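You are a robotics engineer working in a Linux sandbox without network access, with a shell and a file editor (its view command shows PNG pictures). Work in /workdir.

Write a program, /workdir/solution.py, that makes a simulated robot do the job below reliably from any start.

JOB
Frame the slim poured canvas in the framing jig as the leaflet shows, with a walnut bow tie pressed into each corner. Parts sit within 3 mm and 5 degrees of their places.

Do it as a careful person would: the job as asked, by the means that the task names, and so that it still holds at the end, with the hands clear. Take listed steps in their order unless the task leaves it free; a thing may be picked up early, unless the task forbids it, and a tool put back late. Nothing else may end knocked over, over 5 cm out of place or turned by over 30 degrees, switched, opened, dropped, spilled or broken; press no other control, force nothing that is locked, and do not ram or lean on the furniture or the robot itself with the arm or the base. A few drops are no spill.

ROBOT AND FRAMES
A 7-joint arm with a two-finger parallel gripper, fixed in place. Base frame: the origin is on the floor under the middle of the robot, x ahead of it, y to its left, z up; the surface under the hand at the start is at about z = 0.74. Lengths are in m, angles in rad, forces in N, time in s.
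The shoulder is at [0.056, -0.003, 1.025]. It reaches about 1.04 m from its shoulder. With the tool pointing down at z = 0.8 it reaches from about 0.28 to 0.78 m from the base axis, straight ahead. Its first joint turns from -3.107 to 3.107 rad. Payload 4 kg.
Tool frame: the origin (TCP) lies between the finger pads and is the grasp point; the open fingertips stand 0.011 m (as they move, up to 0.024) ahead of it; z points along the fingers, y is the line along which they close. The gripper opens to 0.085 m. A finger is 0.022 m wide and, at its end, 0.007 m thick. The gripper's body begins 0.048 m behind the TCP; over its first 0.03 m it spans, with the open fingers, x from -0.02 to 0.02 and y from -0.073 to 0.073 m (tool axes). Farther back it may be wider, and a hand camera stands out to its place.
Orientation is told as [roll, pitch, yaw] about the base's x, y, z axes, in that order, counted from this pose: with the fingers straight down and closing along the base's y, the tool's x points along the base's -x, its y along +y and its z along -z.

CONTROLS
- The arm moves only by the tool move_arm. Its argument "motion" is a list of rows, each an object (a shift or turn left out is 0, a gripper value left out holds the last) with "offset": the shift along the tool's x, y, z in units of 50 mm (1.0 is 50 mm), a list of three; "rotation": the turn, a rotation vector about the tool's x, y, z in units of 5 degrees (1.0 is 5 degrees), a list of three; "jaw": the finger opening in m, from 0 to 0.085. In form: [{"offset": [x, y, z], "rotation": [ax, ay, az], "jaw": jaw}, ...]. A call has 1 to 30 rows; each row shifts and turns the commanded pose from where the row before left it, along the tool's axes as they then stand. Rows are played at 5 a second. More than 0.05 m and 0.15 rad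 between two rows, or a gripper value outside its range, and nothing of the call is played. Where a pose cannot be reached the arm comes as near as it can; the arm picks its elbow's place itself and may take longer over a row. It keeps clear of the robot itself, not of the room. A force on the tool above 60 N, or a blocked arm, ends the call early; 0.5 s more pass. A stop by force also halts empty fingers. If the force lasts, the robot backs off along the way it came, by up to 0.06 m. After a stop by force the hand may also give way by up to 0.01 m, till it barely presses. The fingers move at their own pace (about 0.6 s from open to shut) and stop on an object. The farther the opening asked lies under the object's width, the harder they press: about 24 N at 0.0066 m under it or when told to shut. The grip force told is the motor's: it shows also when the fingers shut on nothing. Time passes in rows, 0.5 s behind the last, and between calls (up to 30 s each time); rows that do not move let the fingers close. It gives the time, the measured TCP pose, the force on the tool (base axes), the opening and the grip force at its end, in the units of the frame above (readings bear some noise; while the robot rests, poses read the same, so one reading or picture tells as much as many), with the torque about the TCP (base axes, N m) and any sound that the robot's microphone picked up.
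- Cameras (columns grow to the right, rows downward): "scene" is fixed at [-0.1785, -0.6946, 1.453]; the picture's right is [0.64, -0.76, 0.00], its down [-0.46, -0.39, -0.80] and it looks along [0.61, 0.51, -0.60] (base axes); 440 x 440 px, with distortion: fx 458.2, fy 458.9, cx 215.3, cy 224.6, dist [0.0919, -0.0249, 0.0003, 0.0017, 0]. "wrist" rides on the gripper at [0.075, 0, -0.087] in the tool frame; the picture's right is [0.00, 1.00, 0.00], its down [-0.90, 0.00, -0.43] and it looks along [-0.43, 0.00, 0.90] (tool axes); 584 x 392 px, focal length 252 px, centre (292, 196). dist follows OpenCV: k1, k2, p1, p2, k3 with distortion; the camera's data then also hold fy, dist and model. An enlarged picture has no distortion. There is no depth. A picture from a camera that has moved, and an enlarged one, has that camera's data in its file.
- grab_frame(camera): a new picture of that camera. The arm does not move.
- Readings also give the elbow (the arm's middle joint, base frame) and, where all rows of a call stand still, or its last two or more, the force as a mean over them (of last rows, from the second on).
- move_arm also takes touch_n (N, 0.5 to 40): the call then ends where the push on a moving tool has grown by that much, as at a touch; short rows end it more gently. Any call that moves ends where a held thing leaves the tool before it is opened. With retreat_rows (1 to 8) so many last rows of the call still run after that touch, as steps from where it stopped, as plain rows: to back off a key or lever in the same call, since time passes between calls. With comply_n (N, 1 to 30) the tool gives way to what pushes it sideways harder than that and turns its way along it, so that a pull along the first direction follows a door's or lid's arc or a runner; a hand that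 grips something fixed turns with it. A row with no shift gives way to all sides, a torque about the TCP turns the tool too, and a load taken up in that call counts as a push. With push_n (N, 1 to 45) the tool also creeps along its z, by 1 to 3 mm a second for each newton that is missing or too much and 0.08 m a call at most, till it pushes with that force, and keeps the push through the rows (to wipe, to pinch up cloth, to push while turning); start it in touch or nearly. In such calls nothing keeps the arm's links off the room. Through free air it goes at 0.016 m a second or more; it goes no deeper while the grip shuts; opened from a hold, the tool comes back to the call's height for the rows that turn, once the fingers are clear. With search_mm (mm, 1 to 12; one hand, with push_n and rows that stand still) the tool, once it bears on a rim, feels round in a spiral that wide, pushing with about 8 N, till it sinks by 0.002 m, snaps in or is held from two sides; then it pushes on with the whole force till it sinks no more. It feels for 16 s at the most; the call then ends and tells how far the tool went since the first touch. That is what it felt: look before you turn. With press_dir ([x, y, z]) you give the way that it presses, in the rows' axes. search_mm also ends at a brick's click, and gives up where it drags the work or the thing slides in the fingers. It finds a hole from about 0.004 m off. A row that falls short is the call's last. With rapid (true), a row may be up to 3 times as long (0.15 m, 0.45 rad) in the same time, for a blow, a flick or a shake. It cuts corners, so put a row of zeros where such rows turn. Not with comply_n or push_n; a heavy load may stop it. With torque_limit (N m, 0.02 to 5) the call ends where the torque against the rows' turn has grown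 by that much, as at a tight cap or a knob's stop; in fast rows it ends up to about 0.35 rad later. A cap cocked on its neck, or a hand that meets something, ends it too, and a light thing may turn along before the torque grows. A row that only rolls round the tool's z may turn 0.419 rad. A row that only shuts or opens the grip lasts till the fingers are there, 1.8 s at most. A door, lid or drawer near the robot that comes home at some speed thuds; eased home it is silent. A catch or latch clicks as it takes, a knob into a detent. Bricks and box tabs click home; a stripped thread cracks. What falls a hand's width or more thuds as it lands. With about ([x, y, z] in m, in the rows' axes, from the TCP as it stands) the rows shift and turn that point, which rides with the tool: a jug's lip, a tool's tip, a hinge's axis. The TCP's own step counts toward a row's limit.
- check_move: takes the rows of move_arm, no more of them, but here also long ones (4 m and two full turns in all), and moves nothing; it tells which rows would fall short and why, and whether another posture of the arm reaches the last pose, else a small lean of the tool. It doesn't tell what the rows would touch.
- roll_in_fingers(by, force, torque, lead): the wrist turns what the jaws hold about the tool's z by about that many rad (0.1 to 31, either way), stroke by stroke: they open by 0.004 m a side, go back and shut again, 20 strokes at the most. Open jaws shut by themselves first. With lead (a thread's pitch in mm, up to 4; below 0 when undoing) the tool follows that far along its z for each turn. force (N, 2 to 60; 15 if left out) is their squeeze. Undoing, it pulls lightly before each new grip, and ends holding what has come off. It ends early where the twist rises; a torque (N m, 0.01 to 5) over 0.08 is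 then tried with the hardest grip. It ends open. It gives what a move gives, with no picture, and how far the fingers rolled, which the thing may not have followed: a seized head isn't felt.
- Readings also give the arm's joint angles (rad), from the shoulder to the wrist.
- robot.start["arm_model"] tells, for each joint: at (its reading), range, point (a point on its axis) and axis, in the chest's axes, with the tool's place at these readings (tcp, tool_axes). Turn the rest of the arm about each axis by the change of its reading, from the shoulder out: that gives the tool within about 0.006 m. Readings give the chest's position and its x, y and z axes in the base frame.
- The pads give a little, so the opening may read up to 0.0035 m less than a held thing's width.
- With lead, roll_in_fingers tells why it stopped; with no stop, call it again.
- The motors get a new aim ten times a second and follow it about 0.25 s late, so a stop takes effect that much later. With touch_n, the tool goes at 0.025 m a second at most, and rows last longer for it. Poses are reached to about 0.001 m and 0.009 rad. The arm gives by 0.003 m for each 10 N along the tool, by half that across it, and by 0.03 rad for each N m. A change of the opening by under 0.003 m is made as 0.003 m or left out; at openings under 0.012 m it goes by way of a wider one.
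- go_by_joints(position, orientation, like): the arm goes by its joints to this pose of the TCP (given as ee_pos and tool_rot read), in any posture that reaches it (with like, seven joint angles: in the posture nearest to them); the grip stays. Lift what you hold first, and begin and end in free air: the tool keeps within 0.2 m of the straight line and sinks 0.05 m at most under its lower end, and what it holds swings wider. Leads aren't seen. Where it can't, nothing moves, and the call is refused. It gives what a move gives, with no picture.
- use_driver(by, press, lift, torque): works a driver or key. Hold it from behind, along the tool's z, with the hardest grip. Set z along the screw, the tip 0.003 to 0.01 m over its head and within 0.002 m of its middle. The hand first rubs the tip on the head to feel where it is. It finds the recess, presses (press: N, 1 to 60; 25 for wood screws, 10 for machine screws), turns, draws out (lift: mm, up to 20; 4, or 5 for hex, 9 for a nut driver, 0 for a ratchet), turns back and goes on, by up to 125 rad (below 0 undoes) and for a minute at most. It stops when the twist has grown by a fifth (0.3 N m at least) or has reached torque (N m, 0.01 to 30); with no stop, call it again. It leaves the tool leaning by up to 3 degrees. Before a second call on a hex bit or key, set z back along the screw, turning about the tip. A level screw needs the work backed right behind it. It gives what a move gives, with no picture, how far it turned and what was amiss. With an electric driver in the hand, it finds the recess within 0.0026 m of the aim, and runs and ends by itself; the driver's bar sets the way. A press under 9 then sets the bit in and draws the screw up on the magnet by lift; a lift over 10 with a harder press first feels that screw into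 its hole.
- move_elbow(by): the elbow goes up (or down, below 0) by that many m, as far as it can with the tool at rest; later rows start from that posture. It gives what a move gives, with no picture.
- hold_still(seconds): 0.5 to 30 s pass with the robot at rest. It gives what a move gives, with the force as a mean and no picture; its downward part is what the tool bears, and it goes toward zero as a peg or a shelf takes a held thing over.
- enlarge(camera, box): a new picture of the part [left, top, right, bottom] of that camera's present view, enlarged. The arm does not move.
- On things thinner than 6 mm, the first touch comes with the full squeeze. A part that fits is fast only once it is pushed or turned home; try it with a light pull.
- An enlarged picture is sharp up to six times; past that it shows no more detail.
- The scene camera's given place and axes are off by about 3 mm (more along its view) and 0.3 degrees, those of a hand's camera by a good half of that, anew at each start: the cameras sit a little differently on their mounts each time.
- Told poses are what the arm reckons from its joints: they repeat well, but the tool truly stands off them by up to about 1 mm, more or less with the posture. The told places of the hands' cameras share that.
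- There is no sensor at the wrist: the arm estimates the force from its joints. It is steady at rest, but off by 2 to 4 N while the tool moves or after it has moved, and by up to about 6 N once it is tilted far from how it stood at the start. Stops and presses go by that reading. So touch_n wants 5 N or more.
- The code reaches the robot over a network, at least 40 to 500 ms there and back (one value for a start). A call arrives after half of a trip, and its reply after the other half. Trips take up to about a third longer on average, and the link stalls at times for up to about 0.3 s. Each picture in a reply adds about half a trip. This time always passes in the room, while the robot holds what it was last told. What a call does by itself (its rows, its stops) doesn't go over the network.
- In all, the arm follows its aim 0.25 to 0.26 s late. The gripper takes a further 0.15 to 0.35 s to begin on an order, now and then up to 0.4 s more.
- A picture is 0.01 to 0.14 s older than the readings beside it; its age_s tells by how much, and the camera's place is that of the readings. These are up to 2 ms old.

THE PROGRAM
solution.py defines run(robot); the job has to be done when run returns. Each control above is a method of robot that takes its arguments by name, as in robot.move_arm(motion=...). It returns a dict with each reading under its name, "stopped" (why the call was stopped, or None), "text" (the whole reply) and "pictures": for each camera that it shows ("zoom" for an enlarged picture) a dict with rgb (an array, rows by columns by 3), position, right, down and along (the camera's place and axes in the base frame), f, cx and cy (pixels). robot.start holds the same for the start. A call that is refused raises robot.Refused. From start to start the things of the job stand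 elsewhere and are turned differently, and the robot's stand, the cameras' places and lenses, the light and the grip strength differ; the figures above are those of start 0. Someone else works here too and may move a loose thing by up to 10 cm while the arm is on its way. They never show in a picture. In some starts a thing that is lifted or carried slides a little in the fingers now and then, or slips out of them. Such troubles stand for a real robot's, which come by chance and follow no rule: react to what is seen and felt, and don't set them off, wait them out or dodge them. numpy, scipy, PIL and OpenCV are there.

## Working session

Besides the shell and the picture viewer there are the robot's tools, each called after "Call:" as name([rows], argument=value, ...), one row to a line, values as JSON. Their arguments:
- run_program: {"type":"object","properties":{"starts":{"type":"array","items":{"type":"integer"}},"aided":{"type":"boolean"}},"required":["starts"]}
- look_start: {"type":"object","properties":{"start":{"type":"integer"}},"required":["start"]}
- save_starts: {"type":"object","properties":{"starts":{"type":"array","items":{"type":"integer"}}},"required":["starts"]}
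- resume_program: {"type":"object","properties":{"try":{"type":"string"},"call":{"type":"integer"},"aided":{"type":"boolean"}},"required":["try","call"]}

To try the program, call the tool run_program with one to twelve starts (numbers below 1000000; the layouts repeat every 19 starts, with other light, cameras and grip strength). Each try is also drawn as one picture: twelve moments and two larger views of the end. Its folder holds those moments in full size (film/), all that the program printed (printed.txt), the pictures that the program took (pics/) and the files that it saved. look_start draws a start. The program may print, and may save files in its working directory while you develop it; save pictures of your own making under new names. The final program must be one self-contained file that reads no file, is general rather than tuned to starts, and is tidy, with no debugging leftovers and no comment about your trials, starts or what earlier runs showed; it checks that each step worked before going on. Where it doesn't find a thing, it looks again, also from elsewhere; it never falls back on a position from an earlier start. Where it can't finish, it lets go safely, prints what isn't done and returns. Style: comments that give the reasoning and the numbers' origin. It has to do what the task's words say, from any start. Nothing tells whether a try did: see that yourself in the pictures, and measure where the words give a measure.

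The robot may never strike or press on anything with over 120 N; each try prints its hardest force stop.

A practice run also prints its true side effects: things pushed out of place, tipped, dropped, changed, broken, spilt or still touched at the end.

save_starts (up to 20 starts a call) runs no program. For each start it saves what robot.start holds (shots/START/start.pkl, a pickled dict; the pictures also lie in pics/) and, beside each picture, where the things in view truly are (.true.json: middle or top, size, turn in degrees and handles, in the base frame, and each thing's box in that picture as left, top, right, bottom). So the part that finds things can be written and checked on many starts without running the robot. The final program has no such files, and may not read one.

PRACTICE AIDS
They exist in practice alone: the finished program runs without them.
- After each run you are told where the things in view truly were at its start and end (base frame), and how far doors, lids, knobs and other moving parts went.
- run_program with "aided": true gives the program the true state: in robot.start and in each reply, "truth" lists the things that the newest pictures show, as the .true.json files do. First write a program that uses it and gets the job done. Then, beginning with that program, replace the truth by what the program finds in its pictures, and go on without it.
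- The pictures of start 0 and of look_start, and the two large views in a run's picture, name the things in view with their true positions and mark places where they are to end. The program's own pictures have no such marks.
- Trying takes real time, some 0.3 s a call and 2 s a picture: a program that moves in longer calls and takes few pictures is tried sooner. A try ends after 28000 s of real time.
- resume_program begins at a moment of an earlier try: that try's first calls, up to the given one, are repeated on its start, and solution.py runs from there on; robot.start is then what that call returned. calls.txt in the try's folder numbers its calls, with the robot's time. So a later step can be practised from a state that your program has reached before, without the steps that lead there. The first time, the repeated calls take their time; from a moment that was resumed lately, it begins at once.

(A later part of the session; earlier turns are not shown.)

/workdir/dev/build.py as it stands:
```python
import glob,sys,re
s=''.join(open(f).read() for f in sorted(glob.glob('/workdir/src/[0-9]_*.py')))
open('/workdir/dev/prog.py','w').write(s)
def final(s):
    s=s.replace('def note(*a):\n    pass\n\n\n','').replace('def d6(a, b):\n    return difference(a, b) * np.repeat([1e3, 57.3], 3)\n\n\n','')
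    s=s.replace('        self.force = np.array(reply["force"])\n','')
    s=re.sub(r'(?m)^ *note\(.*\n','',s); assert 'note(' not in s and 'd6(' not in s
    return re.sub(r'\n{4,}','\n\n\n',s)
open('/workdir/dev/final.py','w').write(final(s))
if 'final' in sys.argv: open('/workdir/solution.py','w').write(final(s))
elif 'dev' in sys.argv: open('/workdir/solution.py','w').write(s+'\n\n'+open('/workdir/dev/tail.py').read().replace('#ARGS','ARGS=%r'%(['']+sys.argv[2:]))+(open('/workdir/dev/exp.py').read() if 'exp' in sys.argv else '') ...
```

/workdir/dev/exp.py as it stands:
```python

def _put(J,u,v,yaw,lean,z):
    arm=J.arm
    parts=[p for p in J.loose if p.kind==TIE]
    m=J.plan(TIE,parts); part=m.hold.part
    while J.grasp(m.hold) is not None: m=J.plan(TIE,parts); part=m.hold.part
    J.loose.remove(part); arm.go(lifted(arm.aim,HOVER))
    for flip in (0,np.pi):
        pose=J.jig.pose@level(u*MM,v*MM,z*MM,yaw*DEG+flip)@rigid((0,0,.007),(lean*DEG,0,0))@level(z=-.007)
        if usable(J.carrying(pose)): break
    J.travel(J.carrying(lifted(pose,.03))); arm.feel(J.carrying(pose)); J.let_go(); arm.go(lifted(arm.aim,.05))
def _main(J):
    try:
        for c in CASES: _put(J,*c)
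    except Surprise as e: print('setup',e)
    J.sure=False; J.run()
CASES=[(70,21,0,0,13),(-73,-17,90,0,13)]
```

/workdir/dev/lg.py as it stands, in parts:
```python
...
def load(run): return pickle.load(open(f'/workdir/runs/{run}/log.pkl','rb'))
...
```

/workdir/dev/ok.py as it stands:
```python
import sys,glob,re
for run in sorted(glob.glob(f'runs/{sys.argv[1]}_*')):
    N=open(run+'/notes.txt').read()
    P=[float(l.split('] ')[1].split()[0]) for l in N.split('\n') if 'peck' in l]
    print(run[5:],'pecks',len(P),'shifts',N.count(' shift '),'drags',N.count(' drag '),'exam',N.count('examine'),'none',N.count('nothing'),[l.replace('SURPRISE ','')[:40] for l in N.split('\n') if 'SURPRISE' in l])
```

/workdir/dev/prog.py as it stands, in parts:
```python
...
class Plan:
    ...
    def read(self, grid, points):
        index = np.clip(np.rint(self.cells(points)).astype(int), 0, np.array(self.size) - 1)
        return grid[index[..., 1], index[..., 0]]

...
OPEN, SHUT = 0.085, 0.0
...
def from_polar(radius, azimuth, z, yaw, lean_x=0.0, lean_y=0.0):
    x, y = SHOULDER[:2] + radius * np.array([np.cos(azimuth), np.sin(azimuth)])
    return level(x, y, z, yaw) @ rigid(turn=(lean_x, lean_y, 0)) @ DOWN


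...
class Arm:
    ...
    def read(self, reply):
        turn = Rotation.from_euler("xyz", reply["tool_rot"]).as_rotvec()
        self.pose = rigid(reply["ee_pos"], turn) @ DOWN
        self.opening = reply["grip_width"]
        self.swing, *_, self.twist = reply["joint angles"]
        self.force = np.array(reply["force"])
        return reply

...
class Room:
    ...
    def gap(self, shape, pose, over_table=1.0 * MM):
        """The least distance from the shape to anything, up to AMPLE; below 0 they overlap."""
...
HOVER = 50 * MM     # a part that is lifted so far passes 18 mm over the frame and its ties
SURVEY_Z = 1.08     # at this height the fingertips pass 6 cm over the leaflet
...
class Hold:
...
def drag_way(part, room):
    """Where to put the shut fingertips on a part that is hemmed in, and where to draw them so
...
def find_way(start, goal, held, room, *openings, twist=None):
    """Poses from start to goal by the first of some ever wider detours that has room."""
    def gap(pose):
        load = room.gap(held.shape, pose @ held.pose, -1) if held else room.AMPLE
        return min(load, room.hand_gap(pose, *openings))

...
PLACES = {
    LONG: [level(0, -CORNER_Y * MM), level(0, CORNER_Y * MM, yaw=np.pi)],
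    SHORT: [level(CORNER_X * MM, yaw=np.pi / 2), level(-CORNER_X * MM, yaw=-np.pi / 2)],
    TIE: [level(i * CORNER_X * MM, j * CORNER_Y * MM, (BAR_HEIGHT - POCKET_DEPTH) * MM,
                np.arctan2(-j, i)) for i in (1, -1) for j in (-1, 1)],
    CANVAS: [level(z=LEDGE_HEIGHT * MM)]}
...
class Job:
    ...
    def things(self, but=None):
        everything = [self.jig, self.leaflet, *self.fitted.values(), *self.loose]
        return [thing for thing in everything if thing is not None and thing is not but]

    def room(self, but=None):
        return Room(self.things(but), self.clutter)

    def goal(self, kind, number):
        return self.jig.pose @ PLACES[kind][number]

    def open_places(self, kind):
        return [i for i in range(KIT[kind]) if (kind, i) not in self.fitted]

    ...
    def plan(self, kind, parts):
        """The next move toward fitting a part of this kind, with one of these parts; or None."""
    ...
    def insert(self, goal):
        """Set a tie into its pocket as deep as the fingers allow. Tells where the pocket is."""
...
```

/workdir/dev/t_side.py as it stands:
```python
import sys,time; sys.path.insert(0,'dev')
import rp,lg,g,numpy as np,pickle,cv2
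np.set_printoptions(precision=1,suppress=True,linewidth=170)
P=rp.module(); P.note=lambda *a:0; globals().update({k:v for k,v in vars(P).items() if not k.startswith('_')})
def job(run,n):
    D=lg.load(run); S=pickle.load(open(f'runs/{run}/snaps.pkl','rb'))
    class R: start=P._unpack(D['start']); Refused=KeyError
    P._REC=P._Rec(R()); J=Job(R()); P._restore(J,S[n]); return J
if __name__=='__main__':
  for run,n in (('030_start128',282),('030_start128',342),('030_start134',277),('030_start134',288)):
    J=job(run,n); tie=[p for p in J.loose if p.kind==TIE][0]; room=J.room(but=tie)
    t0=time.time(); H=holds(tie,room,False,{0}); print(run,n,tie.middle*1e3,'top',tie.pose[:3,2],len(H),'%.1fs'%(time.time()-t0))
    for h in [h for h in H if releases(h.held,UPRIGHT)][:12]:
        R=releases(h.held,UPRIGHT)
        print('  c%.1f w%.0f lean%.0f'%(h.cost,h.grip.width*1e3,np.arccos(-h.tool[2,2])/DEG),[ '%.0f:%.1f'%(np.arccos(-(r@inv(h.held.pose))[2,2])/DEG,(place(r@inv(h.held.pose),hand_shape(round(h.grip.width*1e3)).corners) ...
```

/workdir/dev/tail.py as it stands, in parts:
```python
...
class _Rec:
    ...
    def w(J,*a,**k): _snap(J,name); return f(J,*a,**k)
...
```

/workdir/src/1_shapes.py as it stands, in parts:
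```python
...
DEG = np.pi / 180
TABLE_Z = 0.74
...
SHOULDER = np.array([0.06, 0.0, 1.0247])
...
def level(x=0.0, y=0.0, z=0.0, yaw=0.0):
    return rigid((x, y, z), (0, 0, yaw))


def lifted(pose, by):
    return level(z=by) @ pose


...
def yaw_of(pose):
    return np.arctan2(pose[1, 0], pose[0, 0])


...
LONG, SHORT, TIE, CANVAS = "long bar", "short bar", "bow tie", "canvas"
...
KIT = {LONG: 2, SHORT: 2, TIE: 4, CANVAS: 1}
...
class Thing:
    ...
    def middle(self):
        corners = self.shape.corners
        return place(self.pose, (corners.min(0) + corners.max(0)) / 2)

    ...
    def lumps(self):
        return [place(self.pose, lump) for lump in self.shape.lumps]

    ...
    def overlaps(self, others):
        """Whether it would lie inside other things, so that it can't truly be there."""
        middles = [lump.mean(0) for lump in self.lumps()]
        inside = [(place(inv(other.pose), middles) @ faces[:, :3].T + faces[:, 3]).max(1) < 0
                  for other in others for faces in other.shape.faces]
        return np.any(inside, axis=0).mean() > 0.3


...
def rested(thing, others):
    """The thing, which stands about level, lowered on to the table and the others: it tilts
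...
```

View /workdir/m1.png

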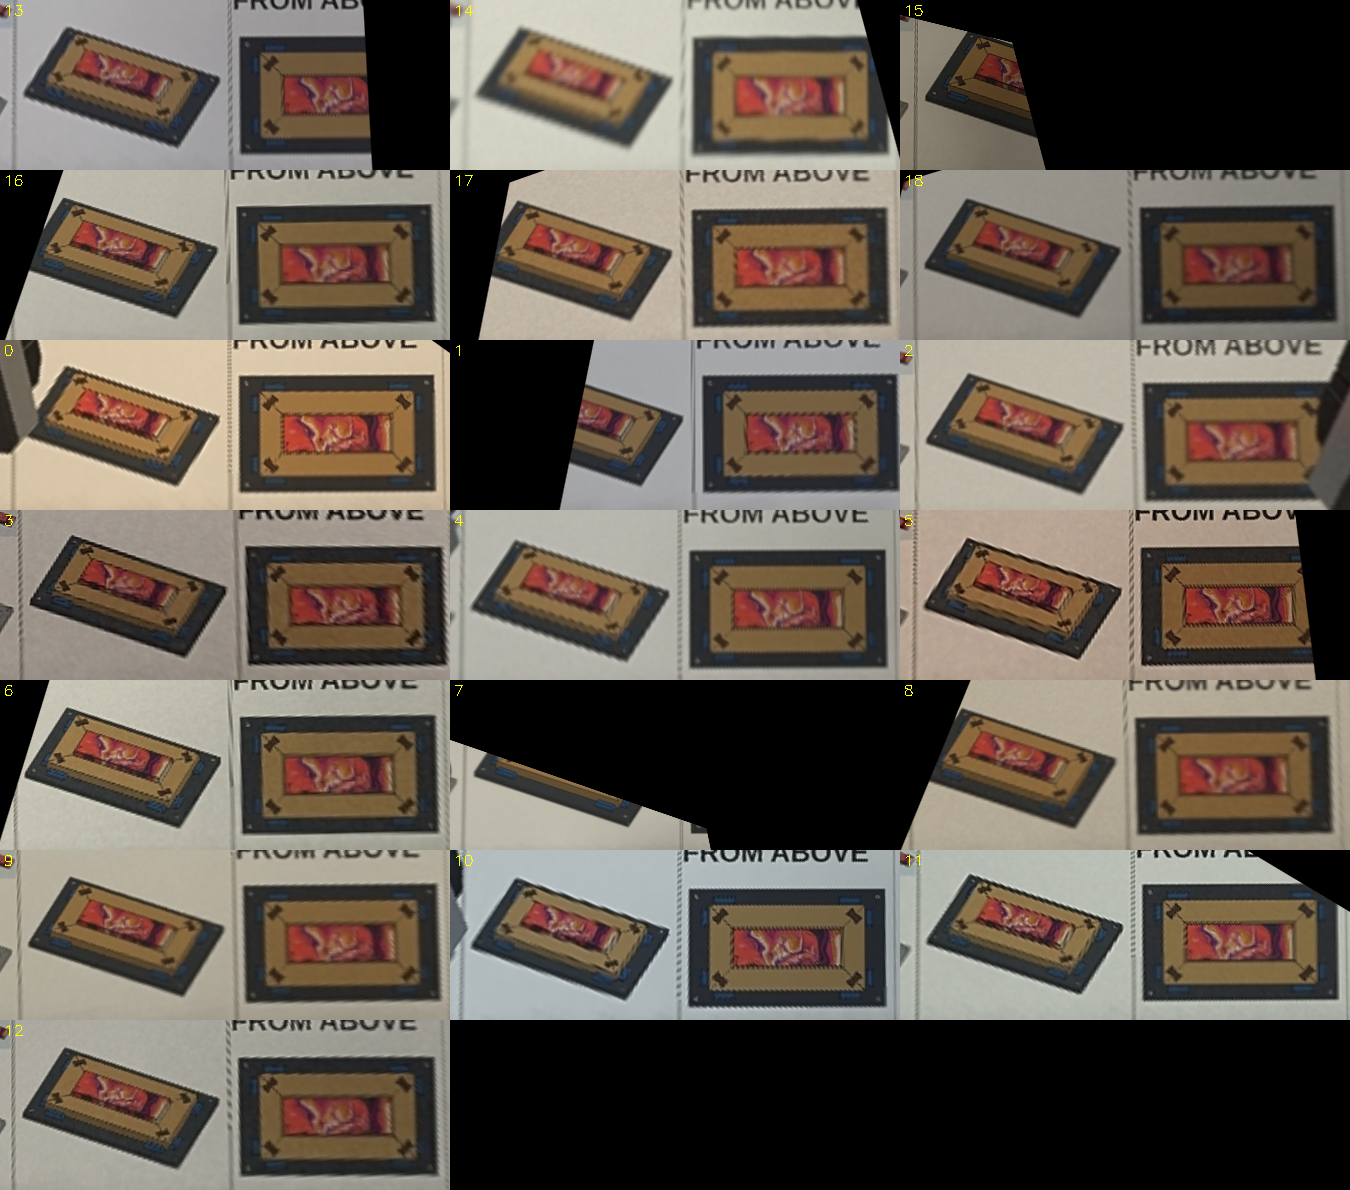

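Call:
run_program(starts=[222,223,224,225,226,227,228,229,230,231,232,233])

```text
start 222: the program ran to its end; ended at 500 s after 267 calls; force stops 0; side effects: none; picture: runs/034_start222/film.png
truly, at the start (base frame, m): long frame bar middle [0.372, 0.071, 0.749], turned 171.0 degrees; short frame bar middle [0.423, -0.337, 0.749], turned -15.0 degrees; long frame bar middle [0.353, -0.118, 0.749], turned -91.0 degrees; short frame bar middle [0.704, -0.539, 0.749], turned -140.0 degrees; walnut bow tie middle [0.561, -0.347, 0.747], turned -4.0 degrees; walnut bow tie middle [0.391, -0.475, 0.747], turned -114.0 degrees; walnut bow tie middle [0.53, -0.395, 0.747], turned 112.0 degrees; walnut bow tie middle [0.508, -0.653, 0.747], turned -128.0 degrees; slim poured canvas middle [0.583, 0.236, 0.75], turned -99.0 degrees
truly, at the end (base frame, m): long frame bar middle [0.585, -0.181, 0.761], turned 90.0 degrees; short frame bar middle [0.545, -0.088, 0.761], turned 180.0 degrees; long frame bar middle [0.505, -0.181, 0.761], turned -90.0 degrees; short frame bar middle [0.545, -0.274, 0.761], turned 0.0 degrees; walnut bow tie middle [0.591, -0.082, 0.765], turned -44.0 degrees; walnut bow tie middle [0.591, -0.28, 0.765], turned 43.0 degrees; walnut bow tie middle [0.499, -0.082, 0.765], turned 46.0 degrees; walnut bow tie middle [0.499, -0.28, 0.765], turned -45.0 degrees; slim poured canvas middle [0.545, -0.18, 0.768], turned -90.0 degrees; frame leaflet middle [0.78, -0.147, 0.873], turned -84.0 degrees
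The canvas is framed.
calls 267 cpu 23 surprises 0

start 223: the program ran to its end; ended at 477 s after 327 calls; force stops 0; side effects: none; picture: runs/034_start223/film.png
truly, at the start (base frame, m): long frame bar middle [0.335, 0.382, 0.749], turned -105.0 degrees; short frame bar middle [0.379, 0.183, 0.749], turned -66.0 degrees; long frame bar middle [0.564, 0.402, 0.749], turned -68.0 degrees; short frame bar middle [0.459, -0.331, 0.749], turned -91.0 degrees; walnut bow tie middle [0.703, -0.274, 0.747], turned -74.0 degrees; walnut bow tie middle [0.348, -0.25, 0.747], turned -134.0 degrees; walnut bow tie middle [0.665, -0.254, 0.747], turned -175.0 degrees; walnut bow tie middle [0.405, -0.201, 0.747], turned -94.0 degrees; slim poured canvas middle [0.779, 0.394, 0.75], turned -119.0 degrees
truly, at the end (base frame, m): long frame bar middle [0.505, 0.07, 0.761], turned -90.0 degrees; short frame bar middle [0.545, -0.024, 0.761], turned 0.0 degrees; long frame bar middle [0.586, 0.069, 0.761], turned 90.0 degrees; short frame bar middle [0.545, 0.163, 0.761], turned 180.0 degrees; walnut bow tie middle [0.591, 0.168, 0.765], turned 135.0 degrees; walnut bow tie middle [0.591, -0.03, 0.765], turned -135.0 degrees; walnut bow tie middle [0.499, 0.169, 0.765], turned -135.0 degrees; walnut bow tie middle [0.499, -0.029, 0.765], turned -44.0 degrees; slim poured canvas middle [0.545, 0.069, 0.768], turned -90.0 degrees; frame leaflet middle [0.808, 0.065, 0.873], turned -96.0 degrees
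The canvas is framed.
On the way: a part has slipped from the fingers
calls 327 cpu 37 surprises 2

start 224: the program ran to its end; ended at 490 s after 296 calls; force stops 0; side effects: none; picture: runs/034_start224/film.png
truly, at the start (base frame, m): long frame bar middle [0.584, 0.265, 0.749], turned -91.0 degrees; short frame bar middle [0.427, -0.409, 0.749], turned -86.0 degrees; long frame bar middle [0.493, 0.056, 0.749], turned -104.0 degrees; short frame bar middle [0.737, -0.412, 0.749], turned -93.0 degrees; walnut bow tie middle [0.669, -0.266, 0.747], turned -30.0 degrees; walnut bow tie middle [0.442, -0.181, 0.747], turned 6.0 degrees; walnut bow tie middle [0.649, -0.217, 0.747], turned -167.0 degrees; walnut bow tie middle [0.574, -0.251, 0.747], turned 108.0 degrees; slim poured canvas middle [0.713, 0.218, 0.75], turned 32.0 degrees
truly, at the end (base frame, m): long frame bar middle [0.605, -0.03, 0.761], turned -90.0 degrees; short frame bar middle [0.645, 0.063, 0.761], turned -180.0 degrees; long frame bar middle [0.685, -0.029, 0.761], turned 90.0 degrees; short frame bar middle [0.645, -0.123, 0.761], turned 0.0 degrees; walnut bow tie middle [0.691, -0.129, 0.765], turned 45.0 degrees; walnut bow tie middle [0.599, 0.07, 0.765], turned 45.0 degrees; walnut bow tie middle [0.599, -0.129, 0.765], turned -45.0 degrees; walnut bow tie middle [0.691, 0.07, 0.765], turned 135.0 degrees; slim poured canvas middle [0.645, -0.029, 0.768], turned -90.0 degrees; frame leaflet middle [0.926, -0.014, 0.873], turned -86.0 degrees
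The canvas is framed.
On the way: a part has slipped from the fingers
calls 296 cpu 27 surprises 1

start 225: the program ran to its end; ended at 559 s after 318 calls; force stops 0; side effects: none; picture: runs/034_start225/film.png
truly, at the start (base frame, m): long frame bar middle [0.456, 0.203, 0.749], turned -111.0 degrees; short frame bar middle [0.664, -0.538, 0.749], turned -65.0 degrees; long frame bar middle [0.628, 0.149, 0.749], turned -88.0 degrees; short frame bar middle [0.336, -0.13, 0.749], turned 44.0 degrees; walnut bow tie middle [0.478, -0.486, 0.747], turned 5.0 degrees; walnut bow tie middle [0.436, -0.289, 0.747], turned -165.0 degrees; walnut bow tie middle [0.582, -0.335, 0.747], turned -70.0 degrees; walnut bow tie middle [0.4, -0.389, 0.747], turned -70.0 degrees; slim poured canvas middle [0.76, 0.236, 0.75], turned 116.0 degrees; frame leaflet middle [0.78, -0.14, 0.873], turned -91.0 degrees
truly, at the end (base frame, m): long frame bar middle [0.505, -0.131, 0.761], turned -90.0 degrees; short frame bar middle [0.545, -0.224, 0.761], turned 0.0 degrees; long frame bar middle [0.585, -0.131, 0.761], turned 90.0 degrees; short frame bar middle [0.545, -0.037, 0.761], turned 180.0 degrees; walnut bow tie middle [0.591, -0.032, 0.765], turned 136.0 degrees; walnut bow tie middle [0.499, -0.23, 0.765], turned -44.0 degrees; walnut bow tie middle [0.499, -0.031, 0.765], turned -135.0 degrees; walnut bow tie middle [0.591, -0.23, 0.765], turned 44.0 degrees; slim poured canvas middle [0.545, -0.13, 0.768], turned -90.0 degrees; frame leaflet middle [0.78, -0.14, 0.873], turned -91.0 degrees
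The canvas is framed.
On the way: a bow tie is not where it was
calls 318 cpu 34 surprises 1

start 226: the program ran to its end; ended at 586 s after 430 calls; force stops 0; side effects: none; picture: runs/034_start226/film.png
truly, at the start (base frame, m): long frame bar middle [0.441, 0.44, 0.749], turned -112.0 degrees; short frame bar middle [0.458, 0.008, 0.749], turned -38.0 degrees; long frame bar middle [0.554, 0.464, 0.749], turned 87.0 degrees; short frame bar middle [0.726, -0.068, 0.749], turned -90.0 degrees; walnut bow tie middle [0.634, -0.119, 0.747], turned 0.0 degrees; walnut bow tie middle [0.694, -0.159, 0.747], turned -103.0 degrees; walnut bow tie middle [0.49, -0.075, 0.747], turned -147.0 degrees; walnut bow tie middle [0.659, -0.2, 0.747], turned -21.0 degrees; slim poured canvas middle [0.702, 0.4, 0.75], turned -46.0 degrees
truly, at the end (base frame, m): long frame bar middle [0.635, 0.12, 0.761], turned 90.0 degrees; short frame bar middle [0.596, 0.213, 0.761], turned 180.0 degrees; long frame bar middle [0.555, 0.12, 0.761], turned -90.0 degrees; short frame bar middle [0.595, 0.027, 0.761], turned 0.0 degrees; walnut bow tie middle [0.642, 0.219, 0.765], turned -46.0 degrees; walnut bow tie middle [0.55, 0.22, 0.765], turned -135.0 degrees; walnut bow tie middle [0.549, 0.021, 0.765], turned -47.0 degrees; walnut bow tie middle [0.641, 0.021, 0.765], turned 45.0 degrees; slim poured canvas middle [0.595, 0.12, 0.768], turned -90.0 degrees; frame leaflet middle [0.894, 0.031, 0.873], turned -92.0 degrees
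The canvas is framed.
On the way: the fingers met something
calls 430 cpu 36 surprises 1

start 227: the program ran to its end; ended at 424 s after 262 calls; force stops 0; side effects: none; picture: runs/034_start227/film.png
truly, at the start (base frame, m): long frame bar middle [0.449, 0.337, 0.749], turned 8.0 degrees; short frame bar middle [0.401, -0.148, 0.749], turned -74.0 degrees; long frame bar middle [0.729, 0.366, 0.749], turned 68.0 degrees; short frame bar middle [0.613, -0.302, 0.749], turned 26.0 degrees; walnut bow tie middle [0.456, 0.049, 0.747], turned 81.0 degrees; walnut bow tie middle [0.769, -0.233, 0.747], turned 93.0 degrees; walnut bow tie middle [0.468, -0.444, 0.747], turned 130.0 degrees; walnut bow tie middle [0.709, -0.139, 0.747], turned 16.0 degrees; slim poured canvas middle [0.707, 0.137, 0.75], turned -62.0 degrees
truly, at the end (base frame, m): long frame bar middle [0.555, -0.031, 0.761], turned -90.0 degrees; short frame bar middle [0.596, 0.063, 0.761], turned -180.0 degrees; long frame bar middle [0.635, -0.03, 0.761], turned 90.0 degrees; short frame bar middle [0.595, -0.124, 0.761], turned 0.0 degrees; walnut bow tie middle [0.641, -0.13, 0.765], turned 44.0 degrees; walnut bow tie middle [0.549, -0.129, 0.765], turned 136.0 degrees; walnut bow tie middle [0.642, 0.068, 0.765], turned -45.0 degrees; walnut bow tie middle [0.549, 0.068, 0.765], turned 45.0 degrees; slim poured canvas middle [0.595, -0.03, 0.768], turned -90.0 degrees; frame leaflet middle [0.9, -0.005, 0.873], turned -89.0 degrees
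The canvas is framed.
calls 262 cpu 24 surprises 0

start 228: the program ran to its end; ended at 408 s after 248 calls; force stops 0; side effects: none; picture: runs/034_start228/film.png
truly, at the start (base frame, m): long frame bar middle [0.417, 0.209, 0.749], turned -39.0 degrees; short frame bar middle [0.346, -0.338, 0.749], turned -150.0 degrees; long frame bar middle [0.564, 0.214, 0.749], turned -89.0 degrees; short frame bar middle [0.35, -0.171, 0.749], turned 121.0 degrees; walnut bow tie middle [0.359, -0.551, 0.747], turned 46.0 degrees; walnut bow tie middle [0.483, -0.378, 0.747], turned -106.0 degrees; walnut bow tie middle [0.434, -0.508, 0.747], turned 2.0 degrees; walnut bow tie middle [0.524, -0.459, 0.747], turned 69.0 degrees; slim poured canvas middle [0.662, 0.223, 0.75], turned -111.0 degrees
truly, at the end (base frame, m): long frame bar middle [0.505, -0.131, 0.761], turned -90.0 degrees; short frame bar middle [0.545, -0.224, 0.761], turned 0.0 degrees; long frame bar middle [0.585, -0.131, 0.761], turned 90.0 degrees; short frame bar middle [0.545, -0.037, 0.761], turned 180.0 degrees; walnut bow tie middle [0.499, -0.23, 0.765], turned -45.0 degrees; walnut bow tie middle [0.591, -0.23, 0.765], turned 44.0 degrees; walnut bow tie middle [0.499, -0.032, 0.765], turned 45.0 degrees; walnut bow tie middle [0.592, -0.032, 0.765], turned -45.0 degrees; slim poured canvas middle [0.545, -0.13, 0.768], turned -90.0 degrees; frame leaflet middle [0.798, -0.251, 0.873], turned -91.0 degrees
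The canvas is framed.
calls 248 cpu 21 surprises 0

start 229: the program ran to its end; ended at 640 s after 384 calls; force stops 0; side effects: none; picture: runs/034_start229/film.png
truly, at the start (base frame, m): long frame bar middle [0.389, 0.461, 0.749], turned -96.0 degrees; short frame bar middle [0.362, 0.051, 0.749], turned -8.0 degrees; long frame bar middle [0.516, 0.491, 0.749], turned -84.0 degrees; short frame bar middle [0.539, -0.081, 0.749], turned 90.0 degrees; walnut bow tie middle [0.762, -0.2, 0.747], turned 113.0 degrees; walnut bow tie middle [0.69, -0.017, 0.747], turned -171.0 degrees; walnut bow tie middle [0.585, -0.185, 0.747], turned -50.0 degrees; walnut bow tie middle [0.321, -0.109, 0.747], turned -13.0 degrees; slim poured canvas middle [0.632, 0.452, 0.75], turned 60.0 degrees
truly, at the end (base frame, m): long frame bar middle [0.505, 0.17, 0.761], turned -90.0 degrees; short frame bar middle [0.545, 0.076, 0.761], turned 0.0 degrees; long frame bar middle [0.585, 0.17, 0.761], turned 90.0 degrees; short frame bar middle [0.545, 0.263, 0.761], turned 180.0 degrees; walnut bow tie middle [0.499, 0.269, 0.765], turned 44.0 degrees; walnut bow tie middle [0.591, 0.269, 0.765], turned 135.0 degrees; walnut bow tie middle [0.499, 0.071, 0.765], turned -44.0 degrees; walnut bow tie middle [0.591, 0.071, 0.765], turned -135.0 degrees; slim poured canvas middle [0.544, 0.169, 0.768], turned -90.0 degrees; frame leaflet middle [0.844, 0.083, 0.873], turned -91.0 degrees
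The canvas is framed.
On the way: a part has slipped from the fingers
calls 384 cpu 31 surprises 1

start 230: the program ran to its end; ended at 518 s after 333 calls; force stops 0; side effects: none; picture: runs/034_start230/film.png
truly, at the start (base frame, m): long frame bar middle [0.351, 0.425, 0.749], turned 131.0 degrees; short frame bar middle [0.335, 0.162, 0.749], turned -101.0 degrees; long frame bar middle [0.565, 0.532, 0.749], turned 89.0 degrees; short frame bar middle [0.547, -0.18, 0.749], turned -81.0 degrees; walnut bow tie middle [0.465, -0.168, 0.747], turned 81.0 degrees; walnut bow tie middle [0.435, -0.26, 0.747], turned 151.0 degrees; walnut bow tie middle [0.68, -0.273, 0.747], turned -134.0 degrees; walnut bow tie middle [0.685, -0.097, 0.747], turned -87.0 degrees; slim poured canvas middle [0.737, 0.467, 0.75], turned 152.0 degrees; comb tine middle [0.566, -0.326, 0.773], turned -90.0 degrees; comb tine middle [0.565, -0.366, 0.773], turned -90.0 degrees; tine holder middle [0.565, -0.365, 0.754], turned -92.0 degrees; comb tine middle [0.563, -0.406, 0.773], turned -90.0 degrees; thumb nut middle [0.64, -0.395, 0.747], turned -90.0 degrees; comb spine middle [0.575, -0.485, 0.764], turned 1.0 degrees
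truly, at the end (base frame, m): long frame bar middle [0.586, 0.169, 0.761], turned 90.0 degrees; short frame bar middle [0.545, 0.263, 0.761], turned 180.0 degrees; long frame bar middle [0.505, 0.169, 0.761], turned -90.0 degrees; short frame bar middle [0.545, 0.076, 0.761], turned 0.0 degrees; walnut bow tie middle [0.499, 0.07, 0.765], turned 138.0 degrees; walnut bow tie middle [0.592, 0.268, 0.765], turned -45.0 degrees; walnut bow tie middle [0.591, 0.07, 0.765], turned -135.0 degrees; walnut bow tie middle [0.499, 0.268, 0.765], turned -134.0 degrees; slim poured canvas middle [0.545, 0.169, 0.768], turned -90.0 degrees; frame leaflet middle [0.851, 0.14, 0.873], turned -83.0 degrees
The canvas is framed.
On the way: a part has slipped from the fingers
calls 333 cpu 42 surprises 1

start 231: the program ran to its end; ended at 424 s after 308 calls; force stops 0; side effects: none; picture: runs/034_start231/film.png
truly, at the start (base frame, m): long frame bar middle [0.378, 0.082, 0.749], turned 178.0 degrees; short frame bar middle [0.412, -0.274, 0.749], turned -36.0 degrees; long frame bar middle [0.555, 0.159, 0.749], turned -91.0 degrees; short frame bar middle [0.419, -0.442, 0.749], turned -104.0 degrees; walnut bow tie middle [0.62, -0.671, 0.747], turned -102.0 degrees; walnut bow tie middle [0.565, -0.359, 0.747], turned -133.0 degrees; walnut bow tie middle [0.673, -0.162, 0.747], turned 120.0 degrees; walnut bow tie middle [0.601, -0.41, 0.747], turned 66.0 degrees; slim poured canvas middle [0.68, 0.086, 0.75], turned 89.0 degrees
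truly, at the end (base frame, m): long frame bar middle [0.505, -0.18, 0.761], turned -90.0 degrees; short frame bar middle [0.545, -0.273, 0.761], turned 0.0 degrees; long frame bar middle [0.585, -0.18, 0.761], turned 90.0 degrees; short frame bar middle [0.545, -0.087, 0.761], turned 180.0 degrees; walnut bow tie middle [0.499, -0.279, 0.765], turned -45.0 degrees; walnut bow tie middle [0.499, -0.081, 0.765], turned -137.0 degrees; walnut bow tie middle [0.591, -0.279, 0.765], turned 45.0 degrees; walnut bow tie middle [0.591, -0.081, 0.765], turned 135.0 degrees; slim poured canvas middle [0.545, -0.18, 0.768], turned -90.0 degrees; frame leaflet middle [0.845, -0.243, 0.873], turned -81.0 degrees
The canvas is framed.
On the way: a bow tie is not where it was
calls 308 cpu 31 surprises 1

start 232: the program ran to its end; ended at 424 s after 288 calls; force stops 0; side effects: none; picture: runs/034_start232/film.png
truly, at the start (base frame, m): long frame bar middle [0.371, 0.21, 0.749], turned -129.0 degrees; short frame bar middle [0.452, 0.002, 0.749], turned -100.0 degrees; long frame bar middle [0.522, 0.247, 0.749], turned -87.0 degrees; short frame bar middle [0.616, -0.278, 0.749], turned -135.0 degrees; walnut bow tie middle [0.444, -0.344, 0.747], turned -58.0 degrees; walnut bow tie middle [0.728, -0.413, 0.747], turned 133.0 degrees; walnut bow tie middle [0.336, -0.113, 0.747], turned 104.0 degrees; walnut bow tie middle [0.626, -0.377, 0.747], turned 144.0 degrees; slim poured canvas middle [0.81, 0.254, 0.75], turned 1.0 degrees; frame leaflet middle [0.854, -0.107, 0.873], turned -84.0 degrees
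truly, at the end (base frame, m): long frame bar middle [0.555, -0.03, 0.761], turned -90.0 degrees; short frame bar middle [0.595, -0.124, 0.761], turned 0.0 degrees; long frame bar middle [0.635, -0.031, 0.761], turned 90.0 degrees; short frame bar middle [0.595, 0.063, 0.761], turned 179.0 degrees; walnut bow tie middle [0.549, 0.069, 0.765], turned -135.0 degrees; walnut bow tie middle [0.549, -0.129, 0.765], turned 135.0 degrees; walnut bow tie middle [0.64, -0.13, 0.765], turned -135.0 degrees; walnut bow tie middle [0.641, 0.068, 0.765], turned -46.0 degrees; slim poured canvas middle [0.595, -0.03, 0.768], turned -90.0 degrees; frame leaflet middle [0.854, -0.107, 0.873], turned -84.0 degrees
The canvas is framed.
calls 288 cpu 23 surprises 0

start 233: the program ran to its end; ended at 434 s after 289 calls; force stops 0; side effects: none; picture: runs/034_start233/film.png
truly, at the start (base frame, m): long frame bar middle [0.388, 0.038, 0.749], turned -49.0 degrees; short frame bar middle [0.445, -0.378, 0.749], turned 143.0 degrees; long frame bar middle [0.636, 0.192, 0.749], turned -101.0 degrees; short frame bar middle [0.407, -0.195, 0.749], turned 135.0 degrees; walnut bow tie middle [0.581, -0.487, 0.747], turned -141.0 degrees; walnut bow tie middle [0.707, -0.339, 0.747], turned 141.0 degrees; walnut bow tie middle [0.534, -0.468, 0.747], turned 18.0 degrees; walnut bow tie middle [0.793, -0.471, 0.747], turned 81.0 degrees; slim poured canvas middle [0.849, 0.198, 0.75], turned -64.0 degrees
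truly, at the end (base frame, m): long frame bar middle [0.555, -0.13, 0.761], turned -90.0 degrees; short frame bar middle [0.595, -0.037, 0.761], turned 180.0 degrees; long frame bar middle [0.635, -0.13, 0.761], turned 90.0 degrees; short frame bar middle [0.596, -0.223, 0.761], turned 0.0 degrees; walnut bow tie middle [0.549, -0.031, 0.765], turned -138.0 degrees; walnut bow tie middle [0.549, -0.229, 0.765], turned 135.0 degrees; walnut bow tie middle [0.641, -0.229, 0.765], turned 45.0 degrees; walnut bow tie middle [0.641, -0.031, 0.765], turned -45.0 degrees; slim poured canvas middle [0.595, -0.131, 0.768], turned -91.0 degrees; frame leaflet middle [0.882, -0.149, 0.873], turned -93.0 degrees
The canvas is framed.
calls 289 cpu 28 surprises 0
```

```bash
cd /workdir; python dev/ok.py 034
```

```text
034_start222 pecks 5 shifts 0 drags 0 exam 0 none 0 []
034_start223 pecks 4 shifts 0 drags 0 exam 1 none 0 ['75 a part has slipped from the fingers', '111 a part has slipped from the fingers']
034_start224 pecks 7 shifts 0 drags 0 exam 0 none 0 ['79 a part has slipped from the fingers']
034_start225 pecks 4 shifts 0 drags 0 exam 2 none 1 ['165 a bow tie is not where it was']
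034_start226 pecks 7 shifts 7 drags 0 exam 1 none 0 ['53 the fingers met something']
034_start227 pecks 5 shifts 0 drags 0 exam 0 none 0 []
034_start228 pecks 6 shifts 0 drags 0 exam 0 none 0 []
034_start229 pecks 7 shifts 4 drags 0 exam 0 none 0 ['306 a part has slipped from the fingers']
034_start230 pecks 7 shifts 0 drags 0 exam 3 none 0 ['62 a part has slipped from the fingers']
034_start231 pecks 4 shifts 0 drags 0 exam 1 none 1 ['129 a bow tie is not where it was']
034_start232 pecks 6 shifts 1 drags 0 exam 0 none 0 []
034_start233 pecks 5 shifts 0 drags 0 exam 1 none 0 []
```

```bash
cd /workdir; grep "halves\|shift\|peck\|MOVE\|laid\|in jig" runs/034_start226/notes.txt | cut -c1-120 | head -90
```

```text
27 MOVE long bar 1 [552.34 464.36 749.00] -> [548.19 121.15] skew 0.00 lean 0.00 cost 0.00
41 laid [0.52 1.16 -0.51 -0.13 -0.01 -0.11] [0.00 0.00 -1.60]
49 in jig long bar 0.90 1.00 244 [-0.76 -0.18 0.01 -0.06 0.01 0.02]
49 MOVE long bar 0 [439.59 440.63 749.00] -> [640.19 120.95] skew 0.00 lean 0.00 cost 0.00
81 in jig long bar 0.99 0.92 674 [-0.46 -0.19 0.68 -0.51 0.07 -0.06]
81 MOVE long bar 0 [431.31 493.75 749.00] -> [640.19 120.95] skew 0.00 lean 0.00 cost 0.00
94 laid [-0.29 -0.45 -0.82 -0.07 -0.03 -0.04] [0.60 1.10 1.30]
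102 in jig long bar 1.00 1.00 243 [0.26 -0.22 0.13 0.32 -0.05 0.04]
102 MOVE short bar 1 [725.20 -66.57 749.00] -> [593.98 22.05] skew 0.00 lean 0.00 cost 0.00
116 laid [1.39 -0.54 -0.79 -0.01 0.19 -0.03] [-0.60 0.80 0.40]
124 in jig short bar 0.94 0.99 129 [-0.23 0.47 0.04 0.01 0.16 0.03]
124 MOVE short bar 0 [456.07 9.50 749.00] -> [594.41 220.05] skew 0.00 lean 0.00 cost 0.00
137 laid [-1.93 0.19 0.06 0.10 0.02 0.09] [-1.00 0.30 -0.30]
145 in jig short bar 0.91 0.96 142 [3.03 -0.32 0.10 0.07 -0.27 -0.08]
145 MOVE short bar 0 [591.40 214.38 761.11] -> [594.41 220.05] skew 0.00 lean 0.28 cost 0.53
159 laid [-0.54 -0.35 -0.71 -0.18 0.13 -0.34] [-1.00 1.30 -0.30]
164 in jig short bar 0.97 0.99 129 [0.96 -0.33 0.05 0.17 -0.27 -0.01]
164 MOVE bow tie 0 [632.14 -117.12 747.00] -> [640.41 219.95] skew 0.00 lean 0.00 cost 0.00
166  halves 0.82 [-0.05 -0.19] 0.88 [-0.62 -1.14]
168  halves 0.78 [-0.22 -0.15] 0.63 [-2.70 -0.80]
170  halves 0.99 [-1.40 2.32] 0.79 [-1.53 0.48]
172  halves 0.81 [2.53 1.12] 0.53 [2.30 -1.81]
172 shift ('short bar', 1) [-1.73 -0.25 0.00]
183  halves 0.70 [0.99 0.92] 0.70 [0.61 -0.12]
185  halves 0.71 [-0.95 0.00] 0.38 [-1.44 -1.50]
187  halves 0.68 [-0.04 1.43] 0.68 [-1.00 -0.18]
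189  halves 0.71 [2.06 -0.04] 0.70 [1.92 -2.18]
189 shift ('short bar', 1) [-1.04 0.21 -0.00]
200  halves 0.81 [0.24 0.14] 0.85 [-0.02 -1.07]
202  halves 0.74 [-0.37 -0.28] 0.67 [-1.39 -1.95]
204  halves 0.79 [-0.78 1.63] 0.71 [-1.90 0.08]
206  halves 0.81 [2.20 0.47] 0.74 [2.16 -1.49]
206 shift ('long bar', 1) [0.48 1.63 0.00]
217  halves 0.84 [-0.16 -0.47] 1.00 [-0.13 -1.29]
219  halves 0.71 [0.25 -0.76] 0.71 [0.13 -1.57]
221  halves 0.51 [-1.71 1.68] 0.77 [-1.83 0.33]
223  halves 0.46 [0.30 0.80] 0.72 [1.73 0.79]
223 shift ('long bar', 0) [0.15 -0.82 -0.00]
241  halves 0.89 [0.18 1.28] 0.84 [-0.01 0.11]
246   peck 0.00 [-0.80 -0.76] -0.76 [-1.70 -0.40 7.00]
250   peck 0.70 [-0.31 0.65] -6.75 [0.00 1.00 -2.30]
257 MOVE bow tie 3 [488.03 -71.73 747.00] -> [547.98 22.15] skew 0.00 lean 0.00 cost 0.00
259  halves 0.78 [0.16 -0.72] 0.72 [-0.06 -1.45]
261  halves 0.84 [-1.12 2.47] 0.78 [-1.29 0.67]
263  halves 0.83 [2.64 0.81] 0.68 [1.72 0.32]
263 shift ('short bar', 1) [-1.07 0.85 0.00]
274  halves 0.68 [-0.76 -0.07] 0.68 [-0.97 -0.77]
276  halves 0.71 [0.01 1.37] 0.68 [-1.22 -0.02]
278  halves 0.70 [1.48 -0.44] 0.70 [0.79 -0.32]
278 shift ('short bar', 1) [-0.26 1.21 -0.00]
289  halves 0.68 [-0.81 -0.31] 0.68 [-0.98 -0.92]
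291  halves 0.68 [0.14 1.20] 0.68 [-1.17 -0.17]
293  halves 0.70 [1.68 -0.13] 0.71 [0.88 0.07]
293 shift ('long bar', 0) [0.04 -1.90 0.00]
304  halves 0.70 [0.06 -0.89] 0.70 [-0.36 -1.15]
306  halves 0.88 [-0.48 1.32] 0.79 [-0.54 1.45]
308  halves 0.72 [1.85 0.30] 0.68 [1.32 0.68]
317  halves 0.78 [-1.70 -0.72] 0.86 [-2.17 -0.35]
319   peck 0.33 [0.82 0.51] -7.42 [0.60 -0.10 0.20]
326 MOVE bow tie 2 [657.78 -197.48 747.00] -> [639.98 21.95] skew 0.00 lean 0.00 cost 0.00
328  halves 0.79 [0.10 -0.60] 0.81 [-0.19 -1.13]
330  halves 0.81 [0.01 1.24] 0.77 [-0.35 1.69]
339  halves 0.78 [0.68 1.04] 0.75 [0.34 1.64]
344   peck 0.39 [0.24 0.00] -7.08 [0.20 0.60 -0.50]
351 MOVE bow tie 1 [692.59 -155.97 747.00] -> [548.41 220.15] skew 0.00 lean 0.00 cost 0.00
353  halves 0.68 [-0.44 -0.21] 0.71 [-0.74 -0.61]
362  halves 0.74 [-0.60 -0.39] 0.76 [-0.89 -0.79]
365   peck 0.29 [0.85 0.49] -0.25 [-2.50 -1.20 8.40]
369   peck 0.99 [0.32 0.92] -0.25 [-0.70 -0.70 7.90]
375   peck -0.41 [0.12 -0.22] -5.54 [0.80 1.20 -0.30]
382 MOVE canvas None [698.94 400.40 750.00] -> [584.84 391.88] skew 8.00 lean 30.00 cost 2.17
395 MOVE canvas 0 [584.84 391.88 750.00] -> [594.19 121.05] skew 0.00 lean 0.00 cost 0.00
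403 MOVE canvas 0 [585.21 390.53 750.00] -> [594.19 121.05] skew 0.00 lean 0.00 cost 0.00
417 laid [0.42 -0.46 -0.58 0.16 -0.08 -0.05] [1.50 0.30 -1.60]
422 in jig canvas 0.81 0.78 148 [-0.77 -0.66 -0.04 0.14 -0.59 -0.21]
428 in jig canvas 1.00 0.93 409 [0.66 -0.57 -0.02 -0.01 -0.04 -0.08]
```

```bash
cd /workdir && cat > dev/t_rand.py <<'E'
import sys,glob; sys.path.insert(0,'dev')
from t_side import *
rng=np.random.default_rng(int(sys.argv[1]))
RANGE={LONG:((-.27,.16),(0,.38)),SHORT:((-.29,.19),(-.47,.12)),TIE:((-.27,.21),(-.5,.1)),CANVAS:((0,.27),(.15,.42))}
for trial in range(int(sys.argv[2])):
    s=rng.integers(203,222); run=glob.glob(f'runs/03[13]_start{s}')[0][5:]
    S=pickle.load(open(f'runs/{run}/snaps.pkl','rb')); J=job(run,min(k for k in S if S[k]['tag']=='plan')); J.loose=[]
    for kind in (CANVAS,LONG,SHORT,TIE):
        for _ in range(KIT[kind]):
            while True:
                xy=J.jig.middle[:2]+[rng.uniform(*r) for r in RANGE[kind]]; r=norm(xy-SHOULDER[:2])
                t=Thing(kind,level(*xy,TABLE_Z,rng.uniform(0,6.28)))
                if .28<r<.89 and xy[0]>.27 and J.room().gap(t.shape,t.pose,-1)>.003 and not t.overlaps(J.things()): break
            J.loose.append(t)
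    J.on_table=[p[:2] for t in J.things() for p in t.corners]
    out=[]; t0=time.time()
    for step in range(30):
        kind=next((k for k in PLACES if J.open_places(k)),None)
        if kind is None: break
        parts=[p for p in J.loose if p.kind==kind]; m=J.plan(kind,parts)
        if m is None:
            p=parts[0]; w=drag_way(p,J.room(but=p)); out.append('%s %s r%.2f %s yaw%.0f'%('DRAG' if w else 'FAIL',kind,norm(p.middle[:2]-SHOULDER[:2]),(p.middle[:2]*1e3).round(),(yaw_of(p.pose)-np.arctan2(p.middle[1],p.middle[0]-.06))/DEG%180))
            if w is None: break
            p.pose=w[1]@inv(w[0])@p.pose; continue
        h=m.hold; J.arm.twist=None
        hover=lifted(h.tool,HOVER); J.arm.aim=from_polar(.5,0,SURVEY_Z,np.pi*1.5)
        if find_way(J.arm.aim,hover,None,J.room(),OPEN) is None: out.append('NOWAY-to %s r%.2f %s'%(h.part.kind,norm(h.part.middle[:2]-SHOULDER[:2]),(h.part.middle[:2]*1e3).round()))
        J.loose.remove(h.part)
        if m.number is None: J.loose.append(rested(Thing(h.part.kind,m.goal),J.things())); out.append('%s%.0f'%(h.part.kind[0],h.cost))
        else:
            if find_way(hover,lifted(m.goal@h.grip.tool,.038),h.grip.held,J.room(),h.grip.width) is None: out.append('NOWAY-carry '+kind)
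            J.fitted[kind,m.number]=Thing(kind,m.goal)
    print(s%19,*out,'%.0fs'%(time.time()-t0),flush=True)
E
python dev/build.py; (OMP_NUM_THREADS=1 timeout 550 python dev/t_rand.py 0 60 > /tmp/a.txt 2>&1 &  OMP_NUM_THREADS=1 timeout 550 python dev/t_rand.py 1 60 > /tmp/b.txt 2>&1; wait); cat /tmp/a.txt /tmp/b.txt | wc -l; cat /tmp/a.txt /tmp/b.txt | grep "[A-Z]"
```

```text
120
5 b3 FAIL bow tie r0.82 [ 592. -623.] yaw126 6s
6 FAIL short bar r0.89 [ 670. -654.] yaw94 1s
13 s1 s2 b2 NOWAY-carry canvas 2s
11 b0 b1 NOWAY-carry canvas 5s
10 s2 b2 FAIL bow tie r0.84 [ 622. -618.] yaw29 6s
10 FAIL short bar r0.89 [ 780. -517.] yaw83 1s
```

```bash
cd /workdir && python - <<'E'
s=open('dev/t_rand.py').read()
s=s.replace("    print(s%19,","""    if any(o[0] in 'FND' for o in out):
        im=np.full((750,500,3),255,'u1'); px=lambda p:((np.array(p)[...,:2]-(.1,.75))*(500,-500)).astype(int)
        for q in px(J.clutter): im[np.clip(q[1],0,749),np.clip(q[0],0,499)]=(150,150,150)
        for t in J.things()+bad:
            for l in t.lumps(): cv2.polylines(im,[cv2.convexHull(px(l).astype('i4'))],True,(0,0,255) if t in bad else (0,0,0))
        cv2.imwrite(f'/tmp/r_{sys.argv[1]}_{trial}.png',im)
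    print(s%19,""").replace("out=[]; t0","out=[]; bad=[]; t0").replace("p=parts[0]; w=","p=parts[0]; bad.append(p); w=").replace("is None: out.append('NOWAY-carry '+kind)","is None: out.append('NOWAY-carry '+kind); bad.append(h.part)")
open('dev/t_rand.py','w').write(s)
E
rm -f /tmp/r_*.png; (OMP_NUM_THREADS=1 timeout 550 python dev/t_rand.py 0 60 > /tmp/a.txt 2>&1 &  OMP_NUM_THREADS=1 timeout 550 python dev/t_rand.py 1 60 > /tmp/b.txt 2>&1; wait); python -c "
import cv2,glob,numpy as np
F=sorted(glob.glob('/tmp/r_*.png')); print(F); I=[cv2.imread(f) for f in F]; I+=[I[0]*0]*(-len(I)%3)
cv2.imwrite('m1.png',np.vstack([np.hstack(I[i:i+3]) for i in range(0,len(I),3)]))"
```

```text
['/tmp/r_0_14.png', '/tmp/r_0_15.png', '/tmp/r_0_5.png', '/tmp/r_0_50.png', '/tmp/r_1_21.png', '/tmp/r_1_30.png']
```

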